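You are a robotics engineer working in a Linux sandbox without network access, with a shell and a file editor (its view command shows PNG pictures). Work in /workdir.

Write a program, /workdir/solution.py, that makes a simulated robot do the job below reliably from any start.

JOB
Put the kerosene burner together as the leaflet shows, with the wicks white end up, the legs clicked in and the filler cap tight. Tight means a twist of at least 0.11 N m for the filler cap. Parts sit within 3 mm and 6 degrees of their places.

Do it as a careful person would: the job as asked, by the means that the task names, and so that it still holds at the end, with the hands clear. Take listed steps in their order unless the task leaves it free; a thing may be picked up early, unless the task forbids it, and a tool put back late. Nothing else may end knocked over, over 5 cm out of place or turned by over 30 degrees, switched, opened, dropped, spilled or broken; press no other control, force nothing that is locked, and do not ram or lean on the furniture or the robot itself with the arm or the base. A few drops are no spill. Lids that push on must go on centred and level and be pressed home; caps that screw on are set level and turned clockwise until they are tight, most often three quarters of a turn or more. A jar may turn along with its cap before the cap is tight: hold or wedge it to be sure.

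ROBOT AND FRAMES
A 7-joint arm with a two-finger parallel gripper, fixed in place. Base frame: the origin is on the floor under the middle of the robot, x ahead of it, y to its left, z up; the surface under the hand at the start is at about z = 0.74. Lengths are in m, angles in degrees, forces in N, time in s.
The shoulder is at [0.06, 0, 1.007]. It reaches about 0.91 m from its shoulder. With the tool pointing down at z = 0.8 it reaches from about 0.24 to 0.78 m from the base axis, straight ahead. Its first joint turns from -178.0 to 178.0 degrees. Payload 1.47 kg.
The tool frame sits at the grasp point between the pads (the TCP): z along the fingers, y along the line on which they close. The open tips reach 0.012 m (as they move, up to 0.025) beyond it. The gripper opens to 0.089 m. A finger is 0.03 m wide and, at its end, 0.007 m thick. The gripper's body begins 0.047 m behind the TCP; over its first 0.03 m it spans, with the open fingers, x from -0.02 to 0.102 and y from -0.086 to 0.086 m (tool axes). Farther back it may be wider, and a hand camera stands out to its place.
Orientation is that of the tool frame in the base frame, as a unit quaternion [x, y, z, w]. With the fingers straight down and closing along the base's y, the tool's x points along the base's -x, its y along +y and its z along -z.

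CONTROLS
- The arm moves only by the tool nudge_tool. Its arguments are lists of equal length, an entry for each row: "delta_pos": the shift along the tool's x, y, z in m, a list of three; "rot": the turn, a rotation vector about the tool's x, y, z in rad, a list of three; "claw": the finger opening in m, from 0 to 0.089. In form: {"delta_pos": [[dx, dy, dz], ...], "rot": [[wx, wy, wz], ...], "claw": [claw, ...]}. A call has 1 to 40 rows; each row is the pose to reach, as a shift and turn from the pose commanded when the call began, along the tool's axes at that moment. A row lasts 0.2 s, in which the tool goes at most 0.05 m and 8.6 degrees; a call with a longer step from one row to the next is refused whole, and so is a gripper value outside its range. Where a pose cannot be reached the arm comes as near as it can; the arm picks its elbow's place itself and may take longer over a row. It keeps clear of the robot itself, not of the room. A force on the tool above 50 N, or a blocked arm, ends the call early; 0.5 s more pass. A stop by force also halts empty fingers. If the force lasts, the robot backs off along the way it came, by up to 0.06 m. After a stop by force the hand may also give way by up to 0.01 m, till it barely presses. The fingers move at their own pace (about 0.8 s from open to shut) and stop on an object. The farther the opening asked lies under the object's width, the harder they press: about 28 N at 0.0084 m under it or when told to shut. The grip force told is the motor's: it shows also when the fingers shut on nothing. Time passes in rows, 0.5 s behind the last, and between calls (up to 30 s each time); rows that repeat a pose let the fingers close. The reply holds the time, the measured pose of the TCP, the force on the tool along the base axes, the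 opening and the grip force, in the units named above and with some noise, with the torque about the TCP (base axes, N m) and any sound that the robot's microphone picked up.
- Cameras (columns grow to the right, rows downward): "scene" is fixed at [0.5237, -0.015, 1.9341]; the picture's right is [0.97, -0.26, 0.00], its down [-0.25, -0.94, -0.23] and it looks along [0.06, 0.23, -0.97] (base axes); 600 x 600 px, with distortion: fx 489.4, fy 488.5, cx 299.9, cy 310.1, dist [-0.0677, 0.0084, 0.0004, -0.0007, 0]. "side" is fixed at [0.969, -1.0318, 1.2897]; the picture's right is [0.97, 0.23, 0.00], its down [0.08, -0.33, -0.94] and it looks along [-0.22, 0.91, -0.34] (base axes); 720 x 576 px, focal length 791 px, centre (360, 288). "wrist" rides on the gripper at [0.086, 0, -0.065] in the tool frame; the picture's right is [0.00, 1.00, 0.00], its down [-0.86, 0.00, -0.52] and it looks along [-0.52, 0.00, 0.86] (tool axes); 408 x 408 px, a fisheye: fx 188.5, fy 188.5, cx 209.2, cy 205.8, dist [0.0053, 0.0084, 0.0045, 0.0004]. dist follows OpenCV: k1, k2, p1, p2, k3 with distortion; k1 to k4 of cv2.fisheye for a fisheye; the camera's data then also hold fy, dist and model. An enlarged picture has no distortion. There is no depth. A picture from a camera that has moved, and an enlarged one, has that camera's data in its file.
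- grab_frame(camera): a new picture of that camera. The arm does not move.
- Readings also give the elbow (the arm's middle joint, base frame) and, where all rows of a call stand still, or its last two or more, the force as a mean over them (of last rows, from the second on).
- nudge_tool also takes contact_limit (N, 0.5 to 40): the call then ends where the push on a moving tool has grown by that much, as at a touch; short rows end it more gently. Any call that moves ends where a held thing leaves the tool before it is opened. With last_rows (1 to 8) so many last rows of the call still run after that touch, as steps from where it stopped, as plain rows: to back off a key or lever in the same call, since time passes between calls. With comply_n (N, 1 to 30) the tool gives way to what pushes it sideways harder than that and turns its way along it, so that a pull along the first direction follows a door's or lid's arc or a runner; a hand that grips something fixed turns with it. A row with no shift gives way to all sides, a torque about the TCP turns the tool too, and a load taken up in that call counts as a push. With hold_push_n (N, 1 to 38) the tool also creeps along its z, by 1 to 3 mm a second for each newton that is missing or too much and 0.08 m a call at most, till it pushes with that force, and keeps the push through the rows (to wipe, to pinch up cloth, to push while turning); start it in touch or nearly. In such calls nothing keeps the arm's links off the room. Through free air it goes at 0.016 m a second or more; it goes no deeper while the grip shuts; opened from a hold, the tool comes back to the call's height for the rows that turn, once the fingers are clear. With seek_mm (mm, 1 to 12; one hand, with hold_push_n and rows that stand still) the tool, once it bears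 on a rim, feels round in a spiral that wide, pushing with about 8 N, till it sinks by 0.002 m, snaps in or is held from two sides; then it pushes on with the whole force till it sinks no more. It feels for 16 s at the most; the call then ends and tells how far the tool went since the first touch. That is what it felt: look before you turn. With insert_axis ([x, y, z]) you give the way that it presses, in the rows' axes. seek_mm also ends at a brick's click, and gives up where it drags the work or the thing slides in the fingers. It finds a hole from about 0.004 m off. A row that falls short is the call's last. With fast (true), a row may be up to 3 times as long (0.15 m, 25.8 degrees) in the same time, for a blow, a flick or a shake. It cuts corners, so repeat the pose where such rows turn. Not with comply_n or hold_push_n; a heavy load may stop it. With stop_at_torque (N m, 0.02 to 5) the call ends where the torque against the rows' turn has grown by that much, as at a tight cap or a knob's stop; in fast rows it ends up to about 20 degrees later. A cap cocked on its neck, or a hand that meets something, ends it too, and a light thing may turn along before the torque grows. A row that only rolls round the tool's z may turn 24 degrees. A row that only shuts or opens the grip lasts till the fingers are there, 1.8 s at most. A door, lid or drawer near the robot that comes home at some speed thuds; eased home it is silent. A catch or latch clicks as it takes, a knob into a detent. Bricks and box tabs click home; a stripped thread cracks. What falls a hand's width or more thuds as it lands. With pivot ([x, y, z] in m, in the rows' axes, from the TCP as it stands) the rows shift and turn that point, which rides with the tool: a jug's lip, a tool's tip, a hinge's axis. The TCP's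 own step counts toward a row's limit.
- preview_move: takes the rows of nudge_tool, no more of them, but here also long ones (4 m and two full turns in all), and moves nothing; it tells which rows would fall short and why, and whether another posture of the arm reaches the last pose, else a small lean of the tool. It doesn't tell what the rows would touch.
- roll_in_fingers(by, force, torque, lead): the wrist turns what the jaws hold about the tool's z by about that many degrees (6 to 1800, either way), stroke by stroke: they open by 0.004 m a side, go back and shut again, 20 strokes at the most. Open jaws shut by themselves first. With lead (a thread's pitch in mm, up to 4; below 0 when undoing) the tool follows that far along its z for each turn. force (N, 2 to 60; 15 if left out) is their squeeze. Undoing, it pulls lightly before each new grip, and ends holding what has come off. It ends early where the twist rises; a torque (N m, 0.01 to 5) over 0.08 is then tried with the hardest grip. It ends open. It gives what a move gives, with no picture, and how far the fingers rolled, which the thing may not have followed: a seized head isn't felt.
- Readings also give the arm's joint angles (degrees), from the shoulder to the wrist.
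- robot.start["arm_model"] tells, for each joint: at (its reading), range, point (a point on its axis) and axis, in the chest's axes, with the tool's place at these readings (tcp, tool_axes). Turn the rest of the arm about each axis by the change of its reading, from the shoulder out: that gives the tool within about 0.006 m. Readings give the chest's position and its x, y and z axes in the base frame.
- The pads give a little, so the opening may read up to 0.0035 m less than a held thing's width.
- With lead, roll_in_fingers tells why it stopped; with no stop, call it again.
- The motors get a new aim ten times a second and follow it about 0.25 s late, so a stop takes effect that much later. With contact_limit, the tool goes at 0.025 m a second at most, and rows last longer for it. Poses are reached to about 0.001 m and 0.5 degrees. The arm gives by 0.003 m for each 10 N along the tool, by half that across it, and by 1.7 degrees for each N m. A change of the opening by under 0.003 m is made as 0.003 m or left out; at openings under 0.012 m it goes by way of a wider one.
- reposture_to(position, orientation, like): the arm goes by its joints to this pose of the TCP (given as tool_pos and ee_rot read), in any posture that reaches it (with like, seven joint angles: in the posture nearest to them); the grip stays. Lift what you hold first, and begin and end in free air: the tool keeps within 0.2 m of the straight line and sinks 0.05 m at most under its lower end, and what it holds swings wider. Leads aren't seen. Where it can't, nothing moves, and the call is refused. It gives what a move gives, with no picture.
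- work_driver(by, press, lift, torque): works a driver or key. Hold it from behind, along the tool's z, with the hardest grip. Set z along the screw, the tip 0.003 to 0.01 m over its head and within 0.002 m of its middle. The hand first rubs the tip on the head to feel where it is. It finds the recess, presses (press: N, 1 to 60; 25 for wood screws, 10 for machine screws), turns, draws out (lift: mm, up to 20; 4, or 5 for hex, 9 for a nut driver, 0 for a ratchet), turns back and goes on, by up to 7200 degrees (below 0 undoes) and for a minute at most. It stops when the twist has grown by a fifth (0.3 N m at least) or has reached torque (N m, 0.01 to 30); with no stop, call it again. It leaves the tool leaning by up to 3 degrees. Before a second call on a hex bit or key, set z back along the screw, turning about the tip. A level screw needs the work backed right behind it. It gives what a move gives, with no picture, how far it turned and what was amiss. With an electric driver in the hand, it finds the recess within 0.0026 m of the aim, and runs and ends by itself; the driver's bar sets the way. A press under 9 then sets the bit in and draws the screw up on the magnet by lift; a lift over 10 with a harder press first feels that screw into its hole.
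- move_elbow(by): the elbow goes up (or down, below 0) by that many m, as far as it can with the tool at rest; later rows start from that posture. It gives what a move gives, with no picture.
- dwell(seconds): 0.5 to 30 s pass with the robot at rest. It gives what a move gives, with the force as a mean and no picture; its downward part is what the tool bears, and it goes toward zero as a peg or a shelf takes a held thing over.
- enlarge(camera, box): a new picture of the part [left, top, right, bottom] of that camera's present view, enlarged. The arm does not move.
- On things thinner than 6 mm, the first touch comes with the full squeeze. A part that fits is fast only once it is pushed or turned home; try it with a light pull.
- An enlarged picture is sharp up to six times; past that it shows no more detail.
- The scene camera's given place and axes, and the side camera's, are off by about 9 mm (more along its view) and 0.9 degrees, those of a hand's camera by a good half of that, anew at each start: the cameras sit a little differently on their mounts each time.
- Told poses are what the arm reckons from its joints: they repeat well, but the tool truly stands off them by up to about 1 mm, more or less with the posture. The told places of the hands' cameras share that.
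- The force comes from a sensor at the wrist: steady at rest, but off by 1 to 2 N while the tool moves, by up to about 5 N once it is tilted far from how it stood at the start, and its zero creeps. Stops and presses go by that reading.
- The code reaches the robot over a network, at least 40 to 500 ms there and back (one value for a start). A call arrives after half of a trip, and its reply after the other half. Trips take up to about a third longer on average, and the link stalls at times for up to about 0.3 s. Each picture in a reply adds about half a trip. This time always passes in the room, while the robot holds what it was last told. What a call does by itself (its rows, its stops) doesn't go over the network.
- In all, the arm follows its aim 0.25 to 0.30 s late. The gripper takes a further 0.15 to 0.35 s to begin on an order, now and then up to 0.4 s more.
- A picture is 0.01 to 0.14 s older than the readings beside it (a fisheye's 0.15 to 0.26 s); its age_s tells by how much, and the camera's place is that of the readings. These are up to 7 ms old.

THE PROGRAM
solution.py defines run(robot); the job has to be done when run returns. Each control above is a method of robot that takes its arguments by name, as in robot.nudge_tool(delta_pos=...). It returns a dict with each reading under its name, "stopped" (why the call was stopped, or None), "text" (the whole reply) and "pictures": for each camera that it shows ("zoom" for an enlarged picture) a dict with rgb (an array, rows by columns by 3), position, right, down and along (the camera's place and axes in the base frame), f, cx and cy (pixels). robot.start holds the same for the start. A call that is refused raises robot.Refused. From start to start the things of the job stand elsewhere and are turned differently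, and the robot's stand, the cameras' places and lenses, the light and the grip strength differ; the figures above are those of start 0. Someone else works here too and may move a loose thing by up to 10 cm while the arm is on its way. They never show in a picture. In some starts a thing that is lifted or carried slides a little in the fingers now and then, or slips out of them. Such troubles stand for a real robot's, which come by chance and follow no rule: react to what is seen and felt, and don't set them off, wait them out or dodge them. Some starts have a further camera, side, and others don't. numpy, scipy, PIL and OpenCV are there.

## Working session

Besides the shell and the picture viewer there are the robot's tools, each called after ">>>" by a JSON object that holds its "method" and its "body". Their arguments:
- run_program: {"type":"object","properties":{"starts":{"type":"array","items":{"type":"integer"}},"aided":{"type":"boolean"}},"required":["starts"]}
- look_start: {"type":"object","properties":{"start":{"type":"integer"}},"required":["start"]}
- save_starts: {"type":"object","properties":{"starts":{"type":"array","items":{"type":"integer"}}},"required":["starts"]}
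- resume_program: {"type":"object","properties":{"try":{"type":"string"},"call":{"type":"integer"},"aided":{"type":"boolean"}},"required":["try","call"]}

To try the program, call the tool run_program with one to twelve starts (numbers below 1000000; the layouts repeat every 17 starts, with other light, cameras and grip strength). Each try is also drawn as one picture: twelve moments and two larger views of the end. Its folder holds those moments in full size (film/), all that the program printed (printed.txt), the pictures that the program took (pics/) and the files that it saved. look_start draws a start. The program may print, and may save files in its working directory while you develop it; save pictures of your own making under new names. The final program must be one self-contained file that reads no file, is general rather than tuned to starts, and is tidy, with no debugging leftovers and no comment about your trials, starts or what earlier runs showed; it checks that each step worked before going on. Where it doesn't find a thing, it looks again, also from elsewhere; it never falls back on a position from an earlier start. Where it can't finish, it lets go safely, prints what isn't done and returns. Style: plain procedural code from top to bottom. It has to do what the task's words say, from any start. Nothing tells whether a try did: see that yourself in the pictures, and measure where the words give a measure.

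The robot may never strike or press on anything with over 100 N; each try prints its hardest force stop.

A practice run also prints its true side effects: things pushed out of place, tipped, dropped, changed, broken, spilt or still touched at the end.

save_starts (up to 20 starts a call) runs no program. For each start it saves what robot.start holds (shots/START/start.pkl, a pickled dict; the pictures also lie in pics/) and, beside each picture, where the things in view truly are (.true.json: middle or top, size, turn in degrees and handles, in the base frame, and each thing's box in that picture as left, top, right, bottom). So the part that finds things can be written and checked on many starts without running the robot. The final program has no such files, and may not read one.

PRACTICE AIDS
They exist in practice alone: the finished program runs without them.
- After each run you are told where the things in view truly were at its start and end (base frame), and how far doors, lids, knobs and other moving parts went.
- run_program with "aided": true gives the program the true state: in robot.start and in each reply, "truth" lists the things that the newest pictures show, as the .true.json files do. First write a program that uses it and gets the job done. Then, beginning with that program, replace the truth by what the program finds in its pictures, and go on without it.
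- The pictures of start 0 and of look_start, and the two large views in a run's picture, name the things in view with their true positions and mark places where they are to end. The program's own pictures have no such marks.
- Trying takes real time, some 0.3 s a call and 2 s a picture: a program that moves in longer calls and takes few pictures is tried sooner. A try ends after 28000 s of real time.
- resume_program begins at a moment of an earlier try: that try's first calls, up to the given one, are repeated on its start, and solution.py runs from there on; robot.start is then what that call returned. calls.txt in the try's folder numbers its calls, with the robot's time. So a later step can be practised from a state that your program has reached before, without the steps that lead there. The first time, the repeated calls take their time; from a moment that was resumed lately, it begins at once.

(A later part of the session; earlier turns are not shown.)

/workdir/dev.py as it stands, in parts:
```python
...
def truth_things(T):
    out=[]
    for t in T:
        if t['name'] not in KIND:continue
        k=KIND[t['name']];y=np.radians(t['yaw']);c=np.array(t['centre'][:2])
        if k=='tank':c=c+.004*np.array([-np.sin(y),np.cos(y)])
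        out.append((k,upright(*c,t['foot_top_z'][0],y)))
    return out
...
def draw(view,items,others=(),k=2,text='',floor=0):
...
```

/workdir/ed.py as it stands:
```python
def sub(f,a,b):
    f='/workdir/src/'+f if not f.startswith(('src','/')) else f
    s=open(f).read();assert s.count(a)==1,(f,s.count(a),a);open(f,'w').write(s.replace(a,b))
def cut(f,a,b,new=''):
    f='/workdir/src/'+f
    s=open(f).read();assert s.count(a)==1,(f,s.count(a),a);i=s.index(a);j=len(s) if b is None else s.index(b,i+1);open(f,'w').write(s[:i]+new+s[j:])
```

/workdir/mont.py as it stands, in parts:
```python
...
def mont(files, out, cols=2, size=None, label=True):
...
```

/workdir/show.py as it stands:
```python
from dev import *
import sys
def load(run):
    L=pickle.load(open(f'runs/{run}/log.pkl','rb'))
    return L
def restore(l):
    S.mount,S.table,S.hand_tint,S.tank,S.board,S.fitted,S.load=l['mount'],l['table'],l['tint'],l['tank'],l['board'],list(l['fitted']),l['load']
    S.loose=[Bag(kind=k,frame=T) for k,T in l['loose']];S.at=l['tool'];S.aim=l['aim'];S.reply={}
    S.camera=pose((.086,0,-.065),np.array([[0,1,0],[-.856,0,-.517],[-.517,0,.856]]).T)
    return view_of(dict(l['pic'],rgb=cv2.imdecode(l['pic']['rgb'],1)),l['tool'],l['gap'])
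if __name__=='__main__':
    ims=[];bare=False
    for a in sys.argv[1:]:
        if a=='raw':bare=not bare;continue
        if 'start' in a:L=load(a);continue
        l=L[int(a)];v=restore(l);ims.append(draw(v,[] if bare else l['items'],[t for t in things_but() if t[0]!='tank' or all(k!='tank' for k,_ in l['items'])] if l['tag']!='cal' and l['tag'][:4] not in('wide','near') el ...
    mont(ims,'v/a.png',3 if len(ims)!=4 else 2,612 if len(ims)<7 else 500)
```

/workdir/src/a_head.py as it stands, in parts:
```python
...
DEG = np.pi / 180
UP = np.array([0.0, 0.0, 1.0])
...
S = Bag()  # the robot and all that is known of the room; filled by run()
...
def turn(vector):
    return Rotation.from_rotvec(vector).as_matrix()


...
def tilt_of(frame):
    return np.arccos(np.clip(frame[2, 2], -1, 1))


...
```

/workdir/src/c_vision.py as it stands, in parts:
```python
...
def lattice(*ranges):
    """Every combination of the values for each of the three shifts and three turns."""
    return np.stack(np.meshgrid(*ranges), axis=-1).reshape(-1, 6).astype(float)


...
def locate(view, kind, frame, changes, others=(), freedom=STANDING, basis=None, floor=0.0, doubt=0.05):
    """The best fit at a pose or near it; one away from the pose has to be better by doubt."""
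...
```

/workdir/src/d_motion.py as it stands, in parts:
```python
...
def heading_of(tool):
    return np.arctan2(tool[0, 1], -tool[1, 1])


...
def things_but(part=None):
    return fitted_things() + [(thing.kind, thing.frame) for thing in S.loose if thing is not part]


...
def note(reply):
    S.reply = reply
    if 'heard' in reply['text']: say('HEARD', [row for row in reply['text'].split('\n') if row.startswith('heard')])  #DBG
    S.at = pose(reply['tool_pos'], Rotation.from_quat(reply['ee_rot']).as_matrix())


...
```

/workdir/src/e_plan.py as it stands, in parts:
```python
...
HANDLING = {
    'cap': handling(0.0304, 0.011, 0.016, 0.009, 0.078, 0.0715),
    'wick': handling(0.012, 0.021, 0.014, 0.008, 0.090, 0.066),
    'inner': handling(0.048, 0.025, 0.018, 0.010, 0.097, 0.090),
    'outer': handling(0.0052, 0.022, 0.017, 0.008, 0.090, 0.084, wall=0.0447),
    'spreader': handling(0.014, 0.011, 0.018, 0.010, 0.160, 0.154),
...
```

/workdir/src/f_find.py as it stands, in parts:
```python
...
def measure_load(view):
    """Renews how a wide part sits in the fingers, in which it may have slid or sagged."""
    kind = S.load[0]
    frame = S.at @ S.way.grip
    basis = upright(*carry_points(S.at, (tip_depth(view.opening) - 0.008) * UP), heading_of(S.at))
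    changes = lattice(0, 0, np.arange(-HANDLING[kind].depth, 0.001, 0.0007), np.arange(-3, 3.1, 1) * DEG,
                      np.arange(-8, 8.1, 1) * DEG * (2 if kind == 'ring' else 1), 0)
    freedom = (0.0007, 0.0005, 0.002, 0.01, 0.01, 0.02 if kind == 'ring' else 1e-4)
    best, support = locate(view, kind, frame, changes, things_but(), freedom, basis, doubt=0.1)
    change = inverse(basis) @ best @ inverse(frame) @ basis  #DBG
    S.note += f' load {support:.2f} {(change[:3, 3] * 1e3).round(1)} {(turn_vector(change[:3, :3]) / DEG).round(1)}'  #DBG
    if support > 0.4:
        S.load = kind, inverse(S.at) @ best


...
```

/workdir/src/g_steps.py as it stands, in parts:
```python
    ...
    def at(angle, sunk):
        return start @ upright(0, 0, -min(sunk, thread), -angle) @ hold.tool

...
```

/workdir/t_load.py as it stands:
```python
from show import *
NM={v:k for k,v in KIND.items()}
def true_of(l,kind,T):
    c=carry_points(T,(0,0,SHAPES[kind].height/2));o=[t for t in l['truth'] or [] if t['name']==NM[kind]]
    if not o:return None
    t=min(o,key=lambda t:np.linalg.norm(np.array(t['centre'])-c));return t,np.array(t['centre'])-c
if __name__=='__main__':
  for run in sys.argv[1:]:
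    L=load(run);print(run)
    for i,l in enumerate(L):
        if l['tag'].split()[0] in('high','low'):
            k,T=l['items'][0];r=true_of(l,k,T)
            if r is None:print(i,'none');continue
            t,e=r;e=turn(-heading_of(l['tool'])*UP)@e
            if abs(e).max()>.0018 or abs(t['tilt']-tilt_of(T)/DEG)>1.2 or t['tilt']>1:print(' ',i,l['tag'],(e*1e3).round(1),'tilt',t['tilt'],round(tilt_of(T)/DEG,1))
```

View /workdir/v/a.png

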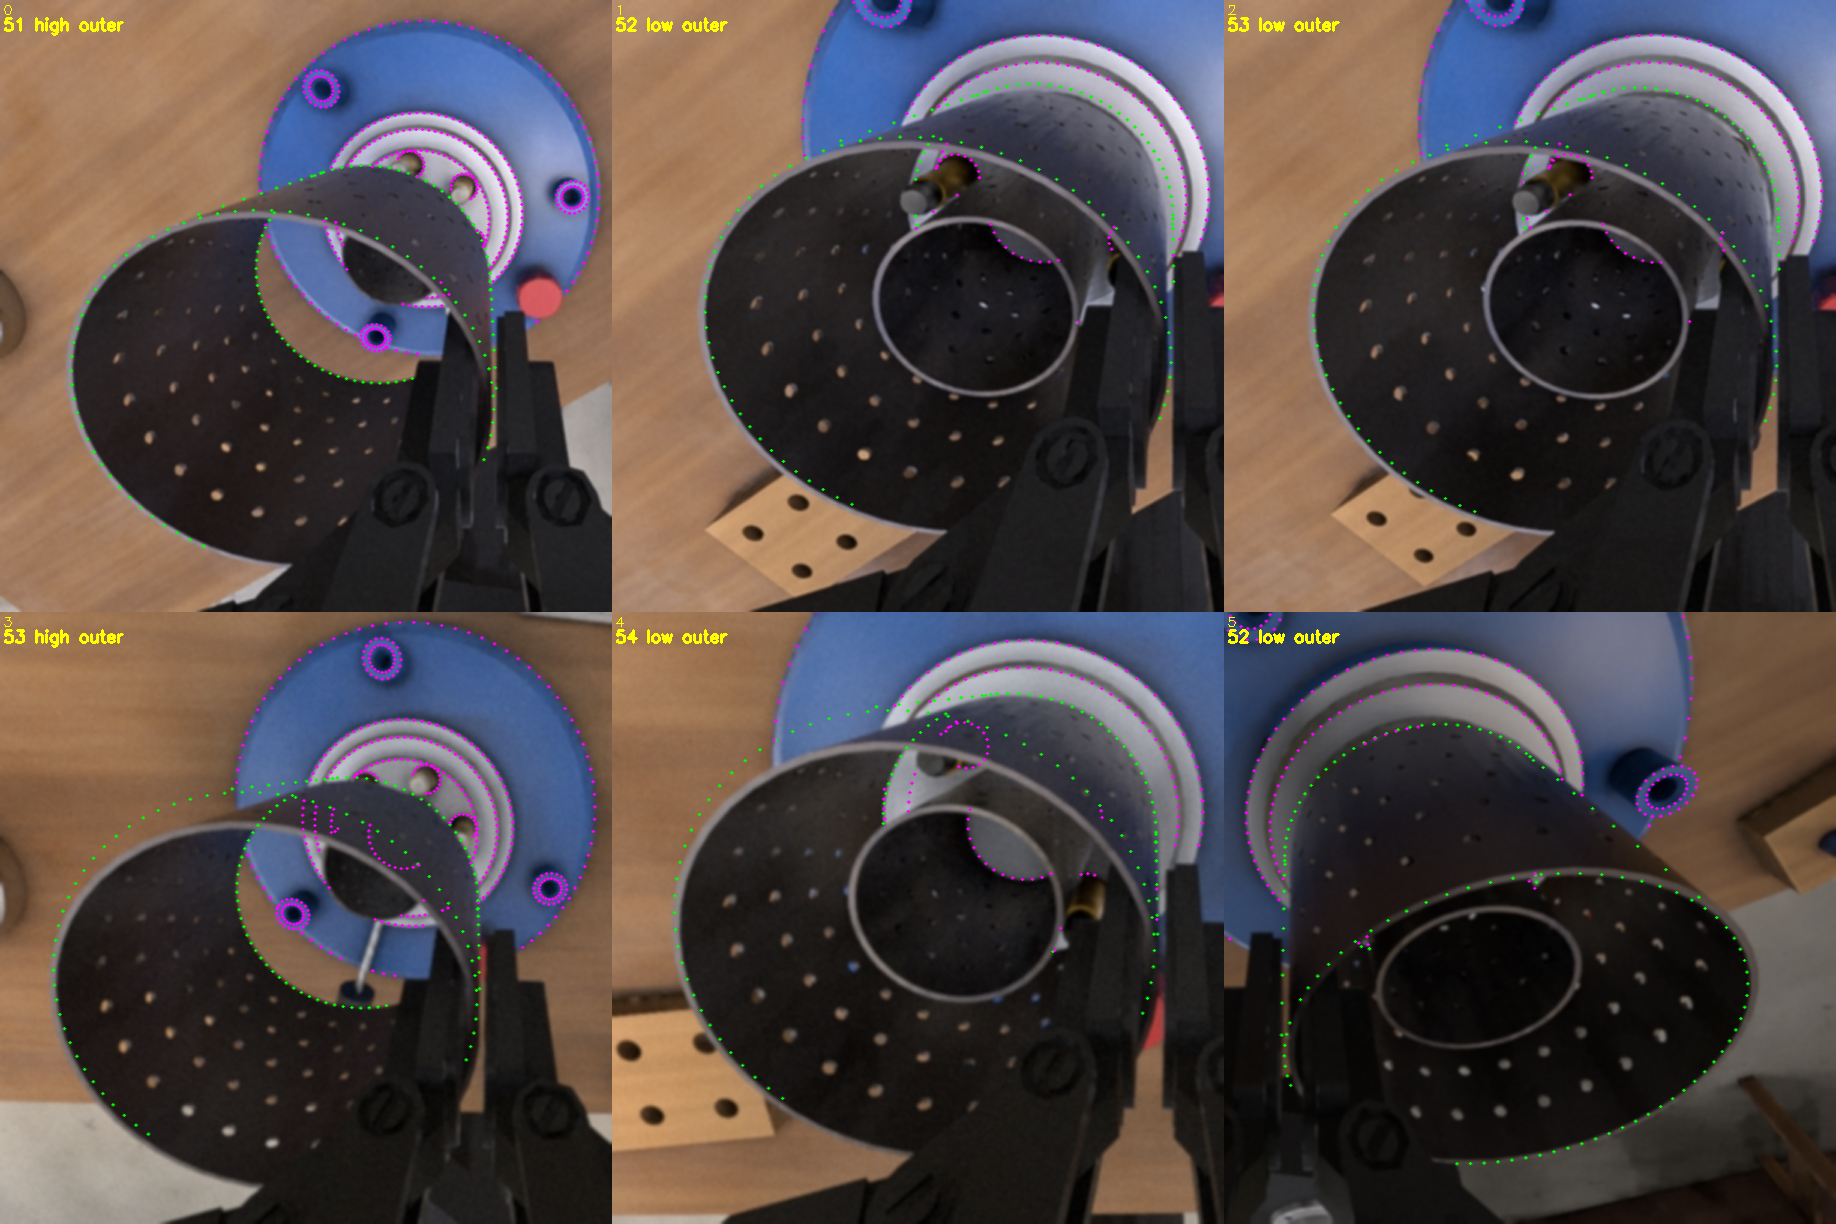

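```bash
cd /workdir; cat > t_ml.py <<'E'
from t_load import *
import collections
st=collections.defaultdict(list)
for run in sys.argv[1:]:
    for i,l in enumerate(load(run)):
        w=l['tag'].split()
        if w[0] not in('high','low') or w[1] not in('outer','jacket','ring','inner','spreader'):continue
        v=restore(l);S.load=l['taken'];S.way=Bag(grip=l['taken'][1]);S.note='';t0=time.time();measure_load(v);dt=time.time()-t0
        T=S.at@S.load[1];r=true_of(l,w[1],T)
        if r is None:continue
        t,e=r;e=turn(-heading_of(l['tool'])*UP)@e*1e3;s=float(S.note.split()[1])
        st[w[1]].append((s,np.hypot(e[0],e[1]),abs(e[2]),abs(t['tilt']-tilt_of(T)/DEG),dt))
        if s<.58 or np.hypot(e[0],e[1])>2.2 or abs(t['tilt']-tilt_of(T)/DEG)>1.5:print(run,i,l['tag'],S.note,'err',e.round(1),'tilt',t['tilt'],round(tilt_of(T)/DEG,1))
for k,r in st.items():
    r=np.array(r);print(k,len(r),'sup',np.percentile(r[:,0],[0,10,50]).round(2),'xy',np.percentile(r[:,1],[50,90,100]).round(1),'z',np.percentile(r[:,2],[50,90,100]).round(1),'tilt',np.percentile(r[:,3],[50,90,100]).round(1),'t %.1f'%r[:,4].mean())
E
RUNS=$(cd runs; ls -d 018_* 017_start{54,70,71,72,73,74,75,78,79,80}); echo $RUNS > v/runs.txt
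python3 t_ml.py $RUNS | tail -5 > v/before.txt &
sleep 3
python3 - <<'E'
from ed import *
sub('f_find.py','''    changes = lattice(0, 0, np.arange(-HANDLING[kind].depth, 0.001, 0.0007), np.arange(-3, 3.1, 1) * DEG,
                      np.arange(-8, 8.1, 1) * DEG * (2 if kind == 'ring' else 1), 0)
    freedom = (0.0007, 0.0005, 0.002, 0.01, 0.01, 0.02 if kind == 'ring' else 1e-4)
''','''    sags = np.arange(-3, 3.1, 1) * DEG, np.arange(-8, 8.1, 1) * DEG * (2 if kind == 'ring' else 1)
    changes = lattice(0, 0, np.arange(-HANDLING[kind].depth, 0.001, 0.0007), *sags, 0)
    if HANDLING[kind].wall:
        changes = np.concatenate([changes, lattice(0, 0, (-0.0014, 0), *sags, np.arange(-7, 7.1, 1) * DEG)])
    swing = 0.05 if HANDLING[kind].wall else 0.02 if kind == 'ring' else 1e-4
    freedom = (0.0007, 0.0005, 0.002, 0.01, 0.01, swing)
''')
E
python3 t_ml.py $RUNS; wait; cat v/before.txt
```

```text
017_start54 52 low outer  load 0.50 [ 0.1 -0.8 -0.3] [ 0.3 -0.4  0.4] err [-1.7 -0.8  0.2] tilt 1 1.0
017_start74 56 high spreader  load 0.73 [ 0.5  0.6 -1.9] [ 3.1 -4.   0. ] err [-0.4 -1.1  1.9] tilt 0 4.9
017_start74 57 low spreader  load 0.73 [ 0.5  0.7 -1.7] [ 3.2 -4.   0. ] err [-0.  -0.8  1.8] tilt 5 0.3
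017_start75 52 low outer  load 0.43 [-0.   0.9 -1.2] [-0.3  0.3  0.1] err [0.9 0.3 1. ] tilt 1 1.1
017_start78 59 high spreader  load 0.76 [ 0.6  0.6 -7.3] [ 2.9 -1.1 -0. ] err [ 0.7 -0.3  1. ] tilt 0 3.1
017_start79 50 low inner  load 0.88 [ 0.7  0.2 -0. ] [ 0.1  0.1 -0. ] err [-2.7  0.5  0.8] tilt 0 0.2
017_start79 84 low ring  load 0.88 [ 0.1  0.3 -0.2] [0.  0.7 0.5] err [-2.2 -0.4  1.3] tilt 0 0.3
018_start77 52 low outer  load 0.49 [ 0.  -0.8  0.6] [0.5 0.  0.5] err [ 0.3 -0.7 -0.7] tilt 1 1.3
018_start81 51 high outer  load 0.69 [-0.1 -0.2 -1.6] [-1.3  0.9 -1.2] err [ 1.  -0.6 -0.1] tilt 0 1.8
018_start84 55 low outer  load 0.55 [-0.  -0.8 -0.2] [ 0.2 -0.2 -0.2] err [0.9 0.2 0.4] tilt 1 1.2
018_start84 82 high ring  load 0.97 [-1.1 -1.   0.2] [-0.1 -0.1 -0. ] err [2.2 0.4 0.3] tilt 0 0.2
018_start86 56 high spreader  load 0.84 [-0.3 -0.2 -0.6] [-0.9  1.8 -0. ] err [0.3 0.6 0.1] tilt 0 2.0
018_start88 55 high outer  load 0.56 [-0.  -0.6 -0.4] [-0.7  0.1 -0.3] err [ 1.1 -0.5  0.5] tilt 0 0.5
018_start88 56 low outer  load 0.55 [ 0.  -0.1  0.8] [ 0.  -0.1  0.3] err [ 0.7 -0.4  0. ] tilt 1 0.7
018_start89 53 high outer  load 0.77 [ 0.1  0.1 -0.1] [1.3 0.4 6.3] err [2.3 0.3 0.8] tilt 1 1.3
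018_start89 58 high spreader  load 0.83 [ 0.3 -0.1 -0.5] [-0.   1.8  0. ] err [1.4 0.1 1.1] tilt 0 1.6
inner 44 sup [0.63 0.7  0.82] xy [1.2 1.6 2.8] z [0.4 1.  1.7] tilt [0.3 0.6 1.5] t 0.2
outer 46 sup [0.43 0.56 0.74] xy [1.1 1.9 2.3] z [0.6 1.1 1.5] tilt [0.3 0.9 1.8] t 0.4
spreader 44 sup [0.65 0.74 0.83] xy [1.2 1.7 2.1] z [0.4 1.1 1.9] tilt [0.4 1.6 4.9] t 0.1
jacket 44 sup [0.58 0.63 0.8 ] xy [1.  1.9 2.2] z [0.5 0.9 1.6] tilt [0.4 0.6 0.8] t 0.3
ring 44 sup [0.67 0.76 0.86] xy [1.1 1.7 2.2] z [0.5 1.  2. ] tilt [0.2 0.4 0.7] t 0.3
inner 44 sup [0.63 0.7  0.82] xy [1.2 1.6 2.8] z [0.4 1.  1.7] tilt [0.3 0.6 1.5] t 0.2
outer 46 sup [0.39 0.5  0.7 ] xy [1.1 2.  2.7] z [0.6 1.2 2.3] tilt [0.4 1.3 3.4] t 0.2
spreader 44 sup [0.65 0.74 0.83] xy [1.2 1.7 2.1] z [0.4 1.1 1.9] tilt [0.4 1.6 4.9] t 0.1
jacket 44 sup [0.56 0.61 0.72] xy [0.8 1.7 2.1] z [0.5 0.9 1.6] tilt [0.4 0.7 1. ] t 0.2
ring 44 sup [0.67 0.76 0.86] xy [1.1 1.7 2.2] z [0.5 1.  2. ] tilt [0.2 0.4 0.7] t 0.3
```

```bash
cd /workdir; grep -E "spreader" runs/017_start74/log.txt | grep -v -E "survey|find" | cut -c1-150; cat > t_x.py <<'E'
from t_load import *
ims=[]
for run,i in (('017_start74',56),('017_start78',59),('017_start75',52)):
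    l=load(run)[i];v=restore(l);k=l['taken'][0];T=S.at@l['taken'][1]
    ims.append(draw(v,[(k,T)],k=1.5,text='nominal'))
    S.load=l['taken'];S.way=Bag(grip=l['taken'][1]);S.note='';measure_load(v);ims.append(draw(v,[(k,S.at@S.load[1])],k=1.5,text=S.note))
mont(ims[::2]+ims[1::2],'v/a.png',3,612)
E
python3 t_x.py
```

```text
[557] #54 wide spreader
[561] #55 near spreader 0.81 [ 0.453 -0.046  0.034]
[566] gripped spreader 0.0136 27.90 lean 20
[577] #56 high spreader tank 0.84 [ 0.  -0.1] -0.0 load 0.73 [ 0.5  0.6 -1.9] [ 3.1 -4.   0. ]
[579] #57 low spreader tank 0.91 [-0.   0.4] 0.1 load 0.73 [ 0.5  0.7 -1.7] [ 3.2 -4.   0. ]
[583] insert spreader True short -0.8 [-1.0, -1.0, -0.1] 0.0136
[589] #58 seat spreader 0.85 [ 0.655 -0.487 -1.14 ] 0.09
```

View /workdir/v/a.png

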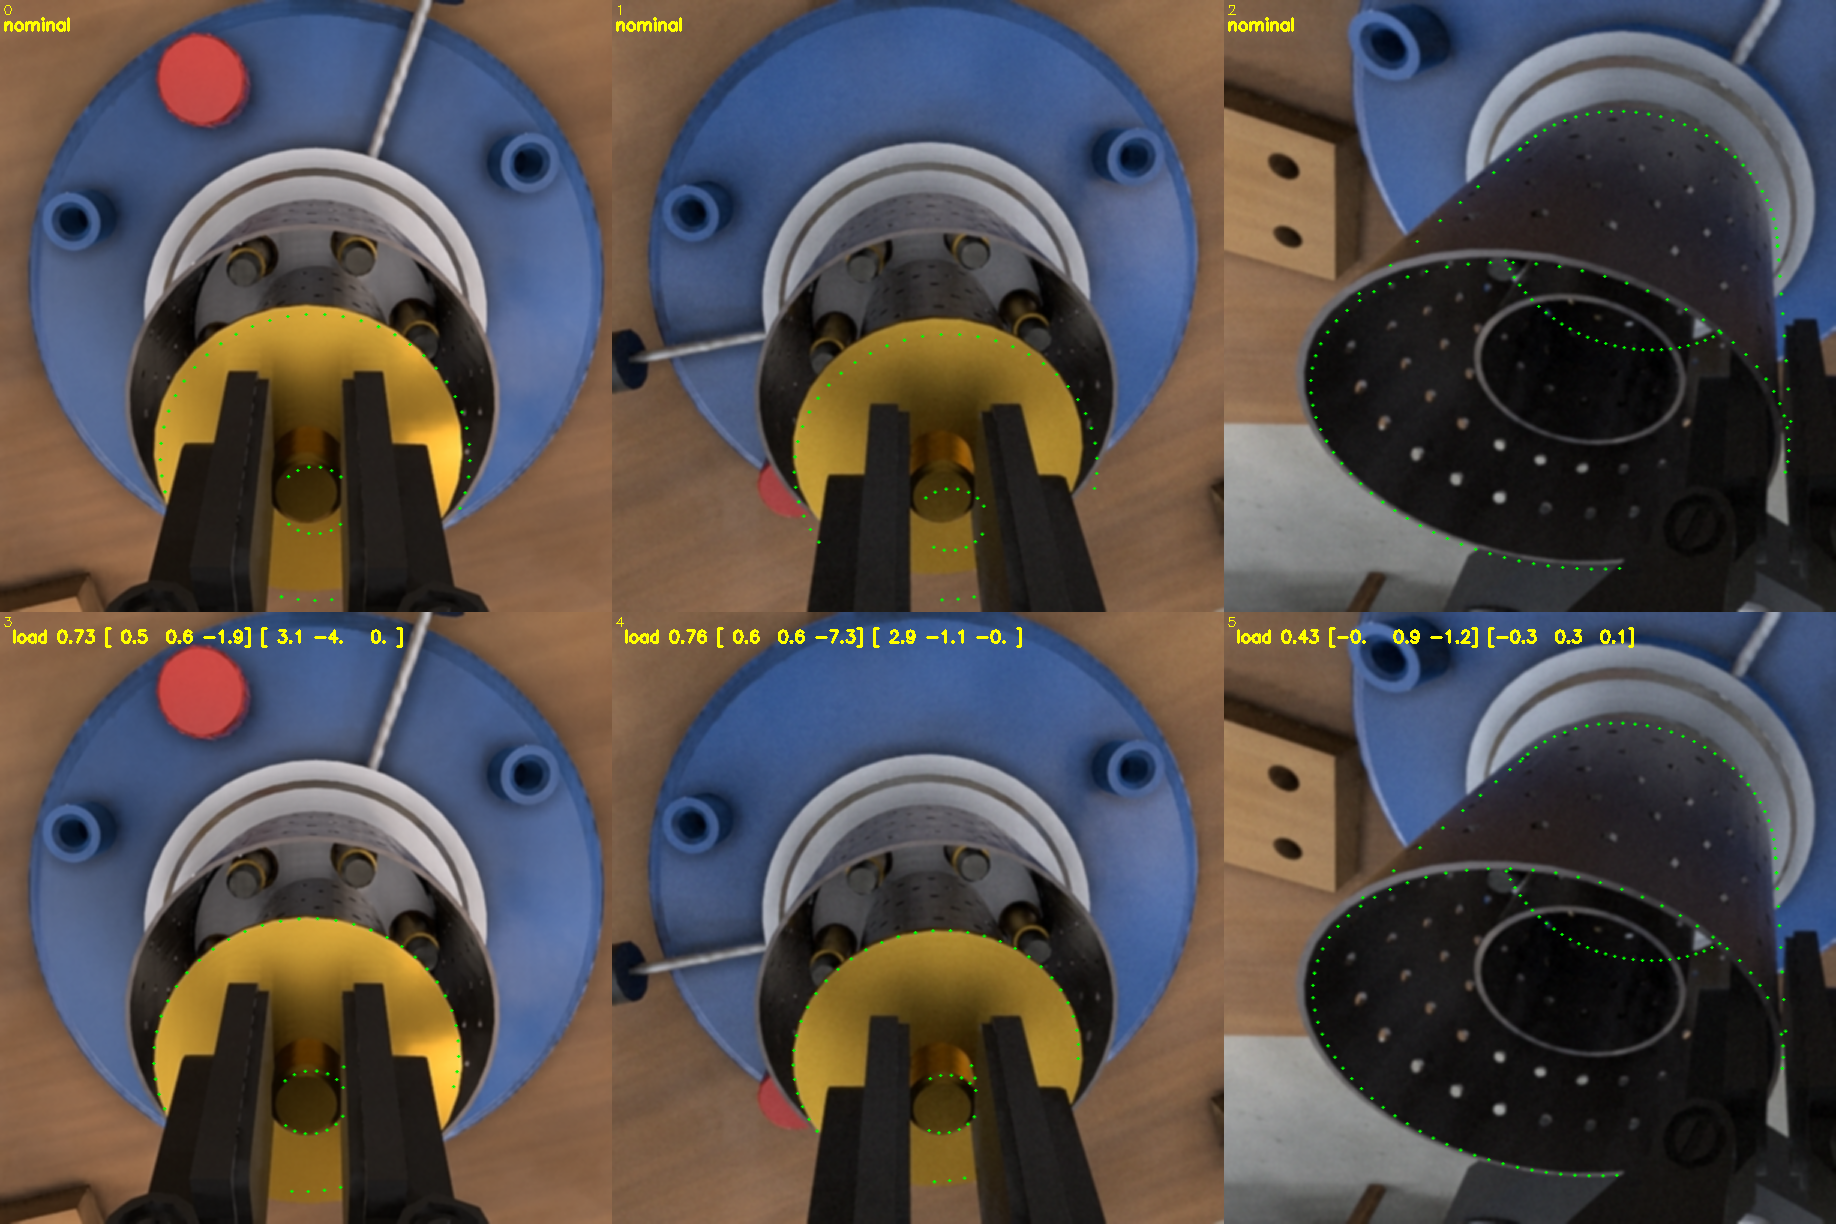

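```bash
cd /workdir; python3 - <<'E'
s=open('t_ml.py').read()
s=s.replace("t,e=r;e=turn","t,e=r;tk=[T for k,T in truth_things(l['truth']) if k=='tank'];e=e-(tk[0]-l['tank'])[:3,3]*(1,1,0) if tk else e;e=turn")
open('t_ml.py','w').write(s)
E
python3 t_ml.py $(cat v/runs.txt) | tail -5 > v/before.txt &
sleep 3
python3 - <<'E'
from ed import *
cut('f_find.py','    sags = np.arange','    best, support = locate(view, kind, frame, changes, things_but(), freedom','''    slides, shifts = np.arange(-HANDLING[kind].depth, 0.001, 0.0007), np.arange(-2, 2.1, 0.5) / 1000
    sags = np.arange(-3, 3.1, 1) * DEG, np.arange(-8, 8.1, 1) * DEG * (2 if kind == 'ring' else 1)
    changes = [lattice(shifts, shifts, slides, 0, 0, 0), lattice(0, shifts[2:7:2], slides, *sags, 0)]
    if HANDLING[kind].wall:
        changes.append(lattice(0, shifts[2:7:2], (-0.0014, 0), *sags, np.arange(-10, 10.1, 1.25) * DEG))
    changes, swing = np.concatenate(changes), 0.05 if HANDLING[kind].wall else 0.02 if kind == 'ring' else 1e-4
    freedom = (0.001, 0.001, 0.002, 0.01, 0.01, swing)
''')
E
python3 t_ml.py $(cat v/runs.txt); wait; cat v/before.txt
```

```text
017_start70 80 high ring  load 0.85 [ 0.1 -0.1  0.3] [-0.1  0.1 -0. ] err [ 0.1 -2.5  0.9] tilt 0 0.3
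017_start70 81 low ring  load 0.84 [ 0.2 -0.4 -0.3] [ 0.1 -0.1 -0. ] err [ 0.3 -2.5  0.5] tilt 0 0.3
017_start72 62 low spreader  load 0.79 [ 0.2 -1.2 -0.4] [-1.7  3.1 -0. ] err [-0.7  0.3  0.4] tilt 1 3.1
018_start85 56 high spreader  load 0.91 [ 0.  -0.2 -0.5] [-1.9  0.8  0. ] err [ 0.5 -0.8  0. ] tilt 0 1.9
018_start89 58 high spreader  load 0.83 [ 0.4 -0.1 -0.4] [ 0.   1.8 -0. ] err [-0.6  0.4  1.1] tilt 0 1.6
inner 44 sup [0.67 0.75 0.84] xy [0.6 1.2 1.7] z [0.4 0.8 1.2] tilt [0.3 0.5 0.7] t 0.4
outer 46 sup [0.63 0.7  0.78] xy [0.5 1.1 1.5] z [0.6 1.2 1.9] tilt [0.2 0.6 1. ] t 1.0
spreader 44 sup [0.71 0.79 0.84] xy [0.6 1.2 1.5] z [0.3 1.1 1.5] tilt [0.2 0.7 2.1] t 0.2
jacket 44 sup [0.71 0.78 0.83] xy [0.6 1.1 1.2] z [0.4 0.8 1.6] tilt [0.3 0.5 0.7] t 0.9
ring 44 sup [0.67 0.76 0.86] xy [0.9 1.8 2.5] z [0.5 1.  2. ] tilt [0.2 0.4 0.7] t 0.7
inner 44 sup [0.63 0.7  0.82] xy [0.6 1.2 1.6] z [0.4 1.  1.7] tilt [0.3 0.6 1.5] t 0.2
outer 46 sup [0.43 0.56 0.74] xy [0.8 1.4 2.4] z [0.6 1.1 1.5] tilt [0.3 0.9 1.8] t 0.4
spreader 44 sup [0.65 0.74 0.83] xy [0.6 1.2 1.5] z [0.4 1.1 1.9] tilt [0.4 1.6 4.9] t 0.1
jacket 44 sup [0.58 0.63 0.8 ] xy [0.7 1.6 2. ] z [0.5 0.9 1.6] tilt [0.4 0.6 0.8] t 0.3
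ring 44 sup [0.67 0.76 0.86] xy [0.9 1.8 2.6] z [0.5 1.  2. ] tilt [0.2 0.4 0.7] t 0.3
```

```bash
cd /workdir; grep -h HEARD runs/01[478]_*/log.txt | cut -d' ' -f2- | sort | uniq -c; python3 - <<'E'
import json,glob,collections
c=collections.Counter()
for f in glob.glob('shots/*/pics/000_scene.true.json'):
    for t in json.load(open(f))['things']: c[t['name'],t['tilt']]+=1
print(c)
E
grep -h -E "twists" runs/01[78]_*/log.txt | cut -c1-90; grep -c stroke runs/01[78]_*/log.txt | tr '\n' ' ' | sed 's/runs.//g;s/.log.txt//g'; grep -h "^\[.*push" runs/01[78]_*/log.txt | awk '{print $3}' | sort | uniq -c
```

```text
     96 HEARD ['heard: snap']
      3 HEARD ['heard: thud']
Counter({('wick tube', 0): 222, ('burner leg', 0): 111, ('kerosene tank', 0): 37, ('inner flame tube', 0): 37, ('outer flame tube', 0): 37, ('burner jacket', 0): 37, ('flame spreader', 0): 37, ('pot ring', 0): 37, ('filler cap', 0): 37})
[226] twists [ 0.18  0.17  0.19  0.19  0.18  0.13  0.09  0.1   0.03 -0.01]
[236] twists [0.19 0.2  0.2  0.2  0.34]
[213] twists [0.18 0.2  0.2  0.18 0.4 ]
[239] twists [0.18 0.18 0.19 0.18 0.5 ]
[211] twists [0.18 0.17 0.18 0.19 0.37]
[206] twists [0.17 0.19 0.08 0.17 0.18 0.19 0.34]
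[230] twists [0.15 0.16 0.16 0.11 0.4 ]
[214] twists [0.17 0.16 0.18 0.19 0.4 ]
[203] twists [0.08 0.08 0.11 0.12 0.42]
[222] twists [0.18 0.17 0.2  0.2  0.42]
[203] twists [0.17 0.19 0.19 0.18 0.46]
[202] twists [0.17 0.19 0.17 0.18 0.23]
[199] twists [0.19 0.2  0.19 0.2  0.24]
[198] twists [0.18 0.19 0.18 0.2  0.47]
[211] twists [0.17 0.15 0.09 0.14 0.31]
[227] twists [0.14 0.02 0.06 0.14 0.18 0.17 0.14 0.41]
[199] twists [0.17 0.18 0.19 0.16 0.4 ]
[200] twists [0.19 0.19 0.18 0.2  0.21 0.21 0.09 0.08 0.31]
[236] twists [0.17 0.17 0.18 0.13 0.17 0.1  0.06 0.05 0.27]
[192] twists [0.18 0.18 0.19 0.19 0.31]
[200] twists [0.16 0.18 0.2  0.19 0.46]
[205] twists [0.18 0.09 0.14 0.15 0.45]
017_start54:8 017_start70:8 017_start71:8 017_start72:8 017_start73:8 017_start74:8 017_start75:8 017_start78:8 017_start79:8 017_start80:8 018_start76:8 018_start77:8 018_start81:8 018_start82:8 018_start83:8 018_start84:8 018_start85:8 018_start86:8 018_start87:8 018_start88:8 018_start89:8 018_start90:8      66 18
```

```bash
cd /workdir; for s in 017_start54 017_start71 018_start88 018_start86; do echo == $s; grep -E "stroke|twists|cap" runs/$s/log.txt | grep -v survey | cut -c1-150; done; sed -n 40,85p runs/017_start54/calls.txt | tr '\n' ';'
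```

```text
== 017_start54
[72]   find cap [0.72, 0.22]
[72] #8 wide cap
[76] #9 near cap 0.78 [ 0.765 -0.071  0.055]
[82] gripped cap 0.0312 26.40 lean 0
[90] #10 high cap tank 0.86 [ 0.  -0.3] 0.1
[93] #11 low cap tank 0.92 [0.1 0. ] -0.1
[98] insert cap True short -0.2 [0.4, 0.5, 0.5] 0.0312
[105] #12 seat cap 0.88 [0.228 0.016 0.43 ] 1.19
[124] stroke 0 False 90 0.02 [0.1, -0.3, 0.1] [0.03, 0.03, 0.02]
[137] stroke 1 False 90 0.02 [0.1, 0.3, 0.0] [-0.03, 0.05, 0.01]
[149] stroke 2 False 90 0.04 [-1.5, -0.1, 0.6] [0.03, 0.06, 0.04]
[161] stroke 3 False 90 0.03 [-0.1, -0.5, -0.2] [0.03, 0.03, 0.01]
[174] stroke 4 False 90 -0.02 [0.5, 0.1, 0.1] [0.0, 0.09, -0.01]
[186] stroke 5 False 90 0.04 [-2.2, 1.0, 0.3] [0.01, 0.01, 0.02]
[199] stroke 6 False 90 0.00 [0.3, -0.1, -0.2] [-0.01, 0.05, 0.0]
[211] stroke 7 True 79 -0.12 [0.0, 0.1, -0.1] [0.0, 0.02, -0.13]
[226] twists [ 0.18  0.17  0.19  0.19  0.18  0.13  0.09  0.1   0.03 -0.01]
[231] #13 seat cap 0.83 [ 1.041 -0.264 -0.464] 1.01
== 017_start71
[71]   find cap [0.64, 0.34]
[71] #8 wide cap
[75] #9 near cap 0.84 [ 0.133 -0.226  0.037]
[81] gripped cap 0.0315 28.00 lean 0
[88] #10 high cap tank 0.96 [-0.4 -0.1] 0.0
[91] #11 low cap tank 0.97 [-0.1  0.4] 0.0
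[96] insert cap True short 0.2 [-0.3, 0.1, 0.8] 0.0315
[102] #12 seat cap 0.88 [0.287 0.195 0.296] 1.14
[122] stroke 0 False 90 0.02 [-2.1, 1.7, 0.3] [-0.08, -0.01, 0.02]
[134] stroke 1 False 90 0.01 [-0.2, 0.4, 0.4] [-0.06, -0.04, 0.0]
[146] stroke 2 False 90 0.02 [-2.5, 2.5, 0.7] [-0.1, -0.04, 0.02]
[158] stroke 3 False 90 0.03 [-1.5, 0.5, 3.1] [-0.02, -0.04, 0.03]
[170] stroke 4 False 90 0.02 [-2.1, 2.1, 0.4] [-0.02, 0.0, 0.01]
[182] stroke 5 False 90 0.00 [-0.3, 0.0, 0.4] [-0.02, -0.04, 0.0]
[194] stroke 6 False 90 0.01 [-2.2, 2.3, 0.5] [-0.11, -0.06, 0.01]
[206] stroke 7 True 81 -0.14 [-0.2, 0.3, 0.3] [-0.02, -0.02, -0.14]
[213] twists [0.18 0.2  0.2  0.18 0.4 ]
[218] #13 seat cap 0.87 [ 0.646 -0.624 -0.298] 1.12
== 018_start88
[62]   find cap [0.63, 0.33]
[62] #8 wide cap
[65] #9 near cap 0.88 [0.177 0.293 0.134]
[70] gripped cap 0.0316 28.50 lean 0
[76] #10 high cap tank 0.94 [-0.3 -0.3] -0.0
[78] #11 low cap tank 0.97 [0.1 0.2] -0.0
[82] insert cap True short -0.1 [-0.1, 0.4, 0.6] 0.0316
[88] #12 seat cap 0.88 [-0.157 -0.138  0.43 ] 1.25
[106] stroke 0 False 90 0.02 [-0.7, 1.4, 0.3] [0.0, 0.03, 0.02]
[118] stroke 1 False 90 0.02 [0.2, 0.3, 0.3] [-0.01, 0.05, 0.02]
[129] stroke 2 False 90 0.02 [-0.3, 0.7, -0.1] [-0.03, 0.01, 0.02]
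[140] stroke 3 False 90 0.02 [-0.8, 1.5, 2.9] [-0.05, 0.05, 0.02]
[152] stroke 4 False 90 0.02 [-0.7, 2.2, 0.3] [-0.06, 0.04, 0.02]
[163] stroke 5 False 90 0.02 [-1.1, 2.6, -0.1] [-0.03, 0.01, 0.02]
[174] stroke 6 False 90 0.02 [-1.2, 2.3, 0.2] [-0.02, -0.01, 0.02]
[186] stroke 7 True 81 -0.17 [-0.3, 0.6, 0.4] [-0.04, 0.08, -0.17]
[192] twists [0.18 0.18 0.19 0.19 0.31]
[196] #13 seat cap 0.75 [-0.278 -0.126  0.372] 0.68
== 018_start86
[62]   find cap [0.67]
[62] #8 wide cap
[66] #9 near cap 0.80 [-0.186  0.492  0.124]
[72] gripped cap 0.0313 28.00 lean 10
[79] #10 high cap tank 0.87 [0.1 0.5] -0.0
[81] #11 low cap tank 0.91 [ 0.1 -0.4] -0.0
[85] insert cap True short 0.4 [0.2, 0.8, 0.5] 0.0313
[92] #12 seat cap 0.88 [ 0.607 -0.58   1.218] 1.14
[108] stroke 0 False 90 0.02 [-1.0, -0.4, 0.3] [-0.02, -0.04, 0.01]
[119] stroke 1 False 90 0.02 [-0.9, -0.3, 0.1] [-0.04, 0.07, -0.01]
[130] stroke 2 False 90 0.06 [1.9, -0.9, 0.2] [-0.04, -0.05, 0.02]
[142] stroke 3 False 90 0.01 [-0.4, -1.4, 0.3] [0.02, -0.13, -0.02]
[153] stroke 4 False 90 0.04 [0.9, -0.7, 0.7] [-0.01, 0.22, 0.02]
[165] stroke 5 False 90 0.05 [-1.5, -0.7, 0.3] [0.02, -0.01, 0.03]
[177] stroke 6 False 90 0.01 [-0.8, -0.9, 0.3] [0.02, 0.05, 0.0]
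[188] stroke 7 True 80 -0.07 [0.7, -0.3, 0.7] [0.0, 0.05, -0.09]
[200] twists [0.19 0.19 0.18 0.2  0.21 0.21 0.09 0.08 0.31]
[204] #13 seat cap 0.80 [-0.558 -1.345  0.042] 0.93
40 100.2 s nudge_tool;41 101.8 s nudge_tool;42 103.3 s nudge_tool;43 104.9 s nudge_tool;44 105.2 s enlarge;45 110.0 s nudge_tool;46 114.6 s nudge_tool;47 117.1 s nudge_tool;48 119.0 s nudge_tool;49 124.4 s nudge_tool;50 125.9 s nudge_tool;51 129.4 s nudge_tool;52 131.3 s nudge_tool;53 136.7 s nudge_tool;54 138.4 s nudge_tool;55 141.8 s nudge_tool;56 143.5 s nudge_tool;57 149.0 s nudge_tool;58 150.7 s nudge_tool;59 154.1 s nudge_tool;60 155.8 s nudge_tool;61 161.3 s nudge_tool;62 163.1 s nudge_tool;63 166.7 s nudge_tool;64 168.3 s nudge_tool;65 173.8 s nudge_tool;66 175.4 s nudge_tool;67 178.9 s nudge_tool;68 180.8 s nudge_tool;69 186.3 s nudge_tool;70 187.9 s nudge_tool;71 191.4 s nudge_tool;72 193.3 s nudge_tool;73 198.8 s nudge_tool;74 200.5 s nudge_tool;75 203.9 s nudge_tool;76 205.6 s nudge_tool;77 211.2 s nudge_tool;78 212.7 s nudge_tool;79 214.1 s nudge_tool;80 215.5 s nudge_tool;81 217.1 s nudge_tool;82 218.6 s nudge_tool;83 220.1 s nudge_tool;84 221.5 s nudge_tool;85 223.0 s nudge_tool;
```

```bash
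cd /workdir; cat > solution.py <<'E'
import numpy as np
from scipy.spatial.transform import Rotation
def show(robot,r,tag):
    R=Rotation.from_quat(r['ee_rot']).as_matrix();t={x['name']:x for x in robot.grab_frame(camera='wrist')['truth']}
    print(tag,'head %.1f'%np.degrees(np.arctan2(R[0,1],-R[1,1])),r['torque'],r['wrist_force'],r['finger_gap'],'cap',t.get('filler cap',{}).get('yaw'),t.get('filler cap',{}).get('centre'),'tank',t.get('kerosene tank',{}).get('yaw'),r['joint angles'][6],r['stopped'])
def run(robot):
    show(robot,robot.start,'start');print(robot.start['text'][:500])
    for k in range(12):
        show(robot,robot.nudge_tool(delta_pos=[[0,0,0]]*3,rot=[[0,0,np.radians(2.5)]]*3,claw=[0]*3),k)
E
```

```text
(no output)
```

>>> {"method": "resume_program", "body": {"try": "017_start54", "call": 77, "aided": true}}

```text
start 54: the program ran to its end; ended at 235 s after 25 calls; force stops 0; side effects: ks cap is still touched; picture: runs/019_start54/film.png
truly, at the start (base frame, m): kerosene tank middle [0.625, 0.26, 0.788], turned -53.0 degrees; wick tube middle [0.324, 0.35, 0.771], turned -40.0 degrees; wick tube middle [0.356, 0.323, 0.771], turned -40.0 degrees; wick tube middle [0.388, 0.296, 0.771], turned -40.0 degrees; wick tube middle [0.35, 0.382, 0.771], turned -40.0 degrees; wick tube middle [0.383, 0.355, 0.771], turned -40.0 degrees; wick tube middle [0.415, 0.328, 0.771], turned -40.0 degrees; inner flame tube middle [0.323, 0.549, 0.775], turned -19.0 degrees; outer flame tube middle [0.469, 0.436, 0.778], turned 52.0 degrees; burner jacket middle [0.512, 0.602, 0.788], turned 134.0 degrees; flame spreader middle [0.865, -0.17, 0.752], turned -33.0 degrees; pot ring middle [0.877, 0.088, 0.756], turned -40.0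 degrees; burner leg middle [0.659, 0.023, 0.813], turned -33.0 degrees; burner leg middle [0.701, -0.004, 0.813], turned -33.0 degrees; burner leg middle [0.743, -0.031, 0.813], turned -33.0 degrees; filler cap middle [0.489, 0.124, 0.748], turned 172.0 degrees
truly, at the end (base frame, m): kerosene tank middle [0.625, 0.259, 0.788], turned -53.0 degrees; wick tube middle [0.324, 0.35, 0.771], turned -40.0 degrees; wick tube middle [0.356, 0.323, 0.771], turned -40.0 degrees; wick tube middle [0.388, 0.296, 0.771], turned -40.0 degrees; wick tube middle [0.35, 0.382, 0.771], turned -40.0 degrees; wick tube middle [0.383, 0.355, 0.771], turned -40.0 degrees; wick tube middle [0.415, 0.328, 0.771], turned -40.0 degrees; inner flame tube middle [0.323, 0.549, 0.775], turned -19.0 degrees; outer flame tube middle [0.469, 0.436, 0.778], turned 52.0 degrees; burner jacket middle [0.512, 0.602, 0.788], turned 134.0 degrees; flame spreader middle [0.865, -0.17, 0.752], turned -33.0 degrees; pot ring middle [0.877, 0.088, 0.756], turned -40.0 degrees; burner leg middle [0.659, 0.023, 0.813], turned -33.0 degrees; burner leg middle [0.701, -0.004, 0.813], turned -33.0 degrees; burner leg middle [0.743, -0.031, 0.813], turned -33.0 degrees; filler cap middle [0.573, 0.185, 0.814], turned -154.0 degrees
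start head 18.1 [0.0, 0.02, -0.13] [0.0, 0.1, -0.1] 0.0317 cap -143.0 [0.573, 0.185, 0.814] tank -53.0 1.3 stopped in row 21: the torque grew by the amount asked; the commanded pose is now the measured one
time_s: 211.2
tool_pos: [0.5735, 0.1847, 0.8354]
ee_rot: [0.988, 0.157, -0.001, 0.002]
wrist_force: [0.0, 0.1, -0.1]
torque: [0.0, 0.02, -0.13]
finger_gap: 0.0317
finger_force: 26.2
joint angles: [21.4, 23.4, -1.7, 108.8, 0.7, 47.9, 1.3]
elbow: [0.214, 0.0591, 1.255]
joints allow a turn about the tool's z of: [210.0, -210.0]
chest position: [-0.0001, 0.0001, 1.007]
chest axes: [[1.0, 0.0, 0.0], [0.0, 1.0, 0.0], [0.0, 0.0, 1.0]]
stopped in row 21: the torque grew by the amount asked; the commande
0 head 16.4 [0.02, 0.01, 0.15] [0.3, -0.5, 0.1] 0.0317 cap -145.0 [0.573, 0.185, 0.814] tank -53.0 2.9 None
1 head 13.8 [0.05, 0.06, 0.15] [0.6, -0.4, 0.2] 0.0317 cap -148.0 [0.573, 0.185, 0.814] tank -53.0 5.2 None
2 head 11.4 [0.02, 0.02, 0.18] [0.2, -0.1, 0.2] 0.0317 cap -150.0 [0.573, 0.185, 0.814] tank -53.0 7.6 None
3 head 8.8 [-0.02, 0.04, 0.18] [0.2, 0.2, 0.2] 0.0317 cap -153.0 [0.573, 0.185, 0.814] tank -53.0 9.9 None
4 head 6.5 [0.0, 0.03, 0.21] [0.2, -0.2, 0.3] 0.0317 cap -154.0 [0.573, 0.185, 0.814] tank -53.0 12.1 None
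5 head 3.7 [-0.05, 0.03, 0.12] [-0.2, -0.4, 0.3] 0.0312 cap -154.0 [0.573, 0.185, 0.814] tank -53.0 14.7 None
6 head 1.1 [0.05, 0.04, 0.13] [0.4, -0.2, 0.2] 0.0312 cap -154.0 [0.573, 0.185, 0.814] tank -53.0 17.2 None
7 head -1.3 [0.04, 0.0, 0.06] [-0.2, 0.0, 0.1] 0.0312 cap -154.0 [0.573, 0.185, 0.814] tank -53.0 19.5 None
8 head -4.0 [0.05, 0.03, 0.03] [-0.3, 0.1, 0.2] 0.0307 cap -154.0 [0.573, 0.185, 0.814] tank -53.0 22.2 None
9 head -6.5 [0.02, 0.06, -0.03] [0.3, -0.2, 0.3] 0.0304 cap -154.0 [0.573, 0.185, 0.814] tank -53.0 24.3 None
10 head -8.9 [0.01, 0.01, 0.06] [0.1, -0.6, 0.2] 0.0299 cap -154.0 [0.573, 0.185, 0.814] tank -53.0 26.8 None
11 head -10.9 [0.04, -0.01, 0.32] [1.1, -0.6, 0.2] 0.0299 cap -154.0 [0.573, 0.185, 0.814] tank -53.0 28.6 None
```

```bash
cd /workdir && ls && wc -l src/*.py && cat ed.py && cat build.py
```

```text
boards.pkl
build.py
c1.py
cal.pkl
dev.py
ed.py
geo.py
lib0.py
mont.py
o1
o2
old
pics
runs
shots
show.py
skin_leg.npy
skin_wick.npy
solution.py
src
start0
strips.pkl
t_band.py
t_bench.py
t_cal.py
t_cal2.py
t_cal3.py
t_feat.py
t_lie.py
t_lie2.py
t_lie3.py
t_load.py
t_mem.py
t_ml.py
t_moves.py
t_near.py
t_ov.py
t_plan.py
t_prof.py
t_rise.py
t_rise2.py
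t_sc.py
t_skin.py
t_sum.py
t_sur.py
t_true.py
t_wr.py
t_x.py
v
x1.pkl
x2.pkl
x_cap.py
x_drop.py
x_topple.py
   95 src/a_head.py
  172 src/b_shapes.py
  427 src/c_vision.py
  267 src/d_motion.py
  211 src/e_plan.py
  245 src/f_find.py
  361 src/g_steps.py
   39 src/z_debug.py
 1817 total
def sub(f,a,b):
    f='/workdir/src/'+f if not f.startswith(('src','/')) else f
    s=open(f).read();assert s.count(a)==1,(f,s.count(a),a);open(f,'w').write(s.replace(a,b))
def cut(f,a,b,new=''):
    f='/workdir/src/'+f
    s=open(f).read();assert s.count(a)==1,(f,s.count(a),a);i=s.index(a);j=len(s) if b is None else s.index(b,i+1);open(f,'w').write(s[:i]+new+s[j:])
import glob,sys,re
final='final' in sys.argv
files=[f for f in sorted(glob.glob('/workdir/src/*.py')) if not(final and 'z_debug' in f)]
text=''.join(open(f).read() for f in files)
if final:text=''.join(l for l in text.splitlines(True) if '#DBG' not in l)
compile(text,'solution.py','exec');open('/workdir/solution.py','w').write(text);print(len(text.splitlines()),'lines')
```

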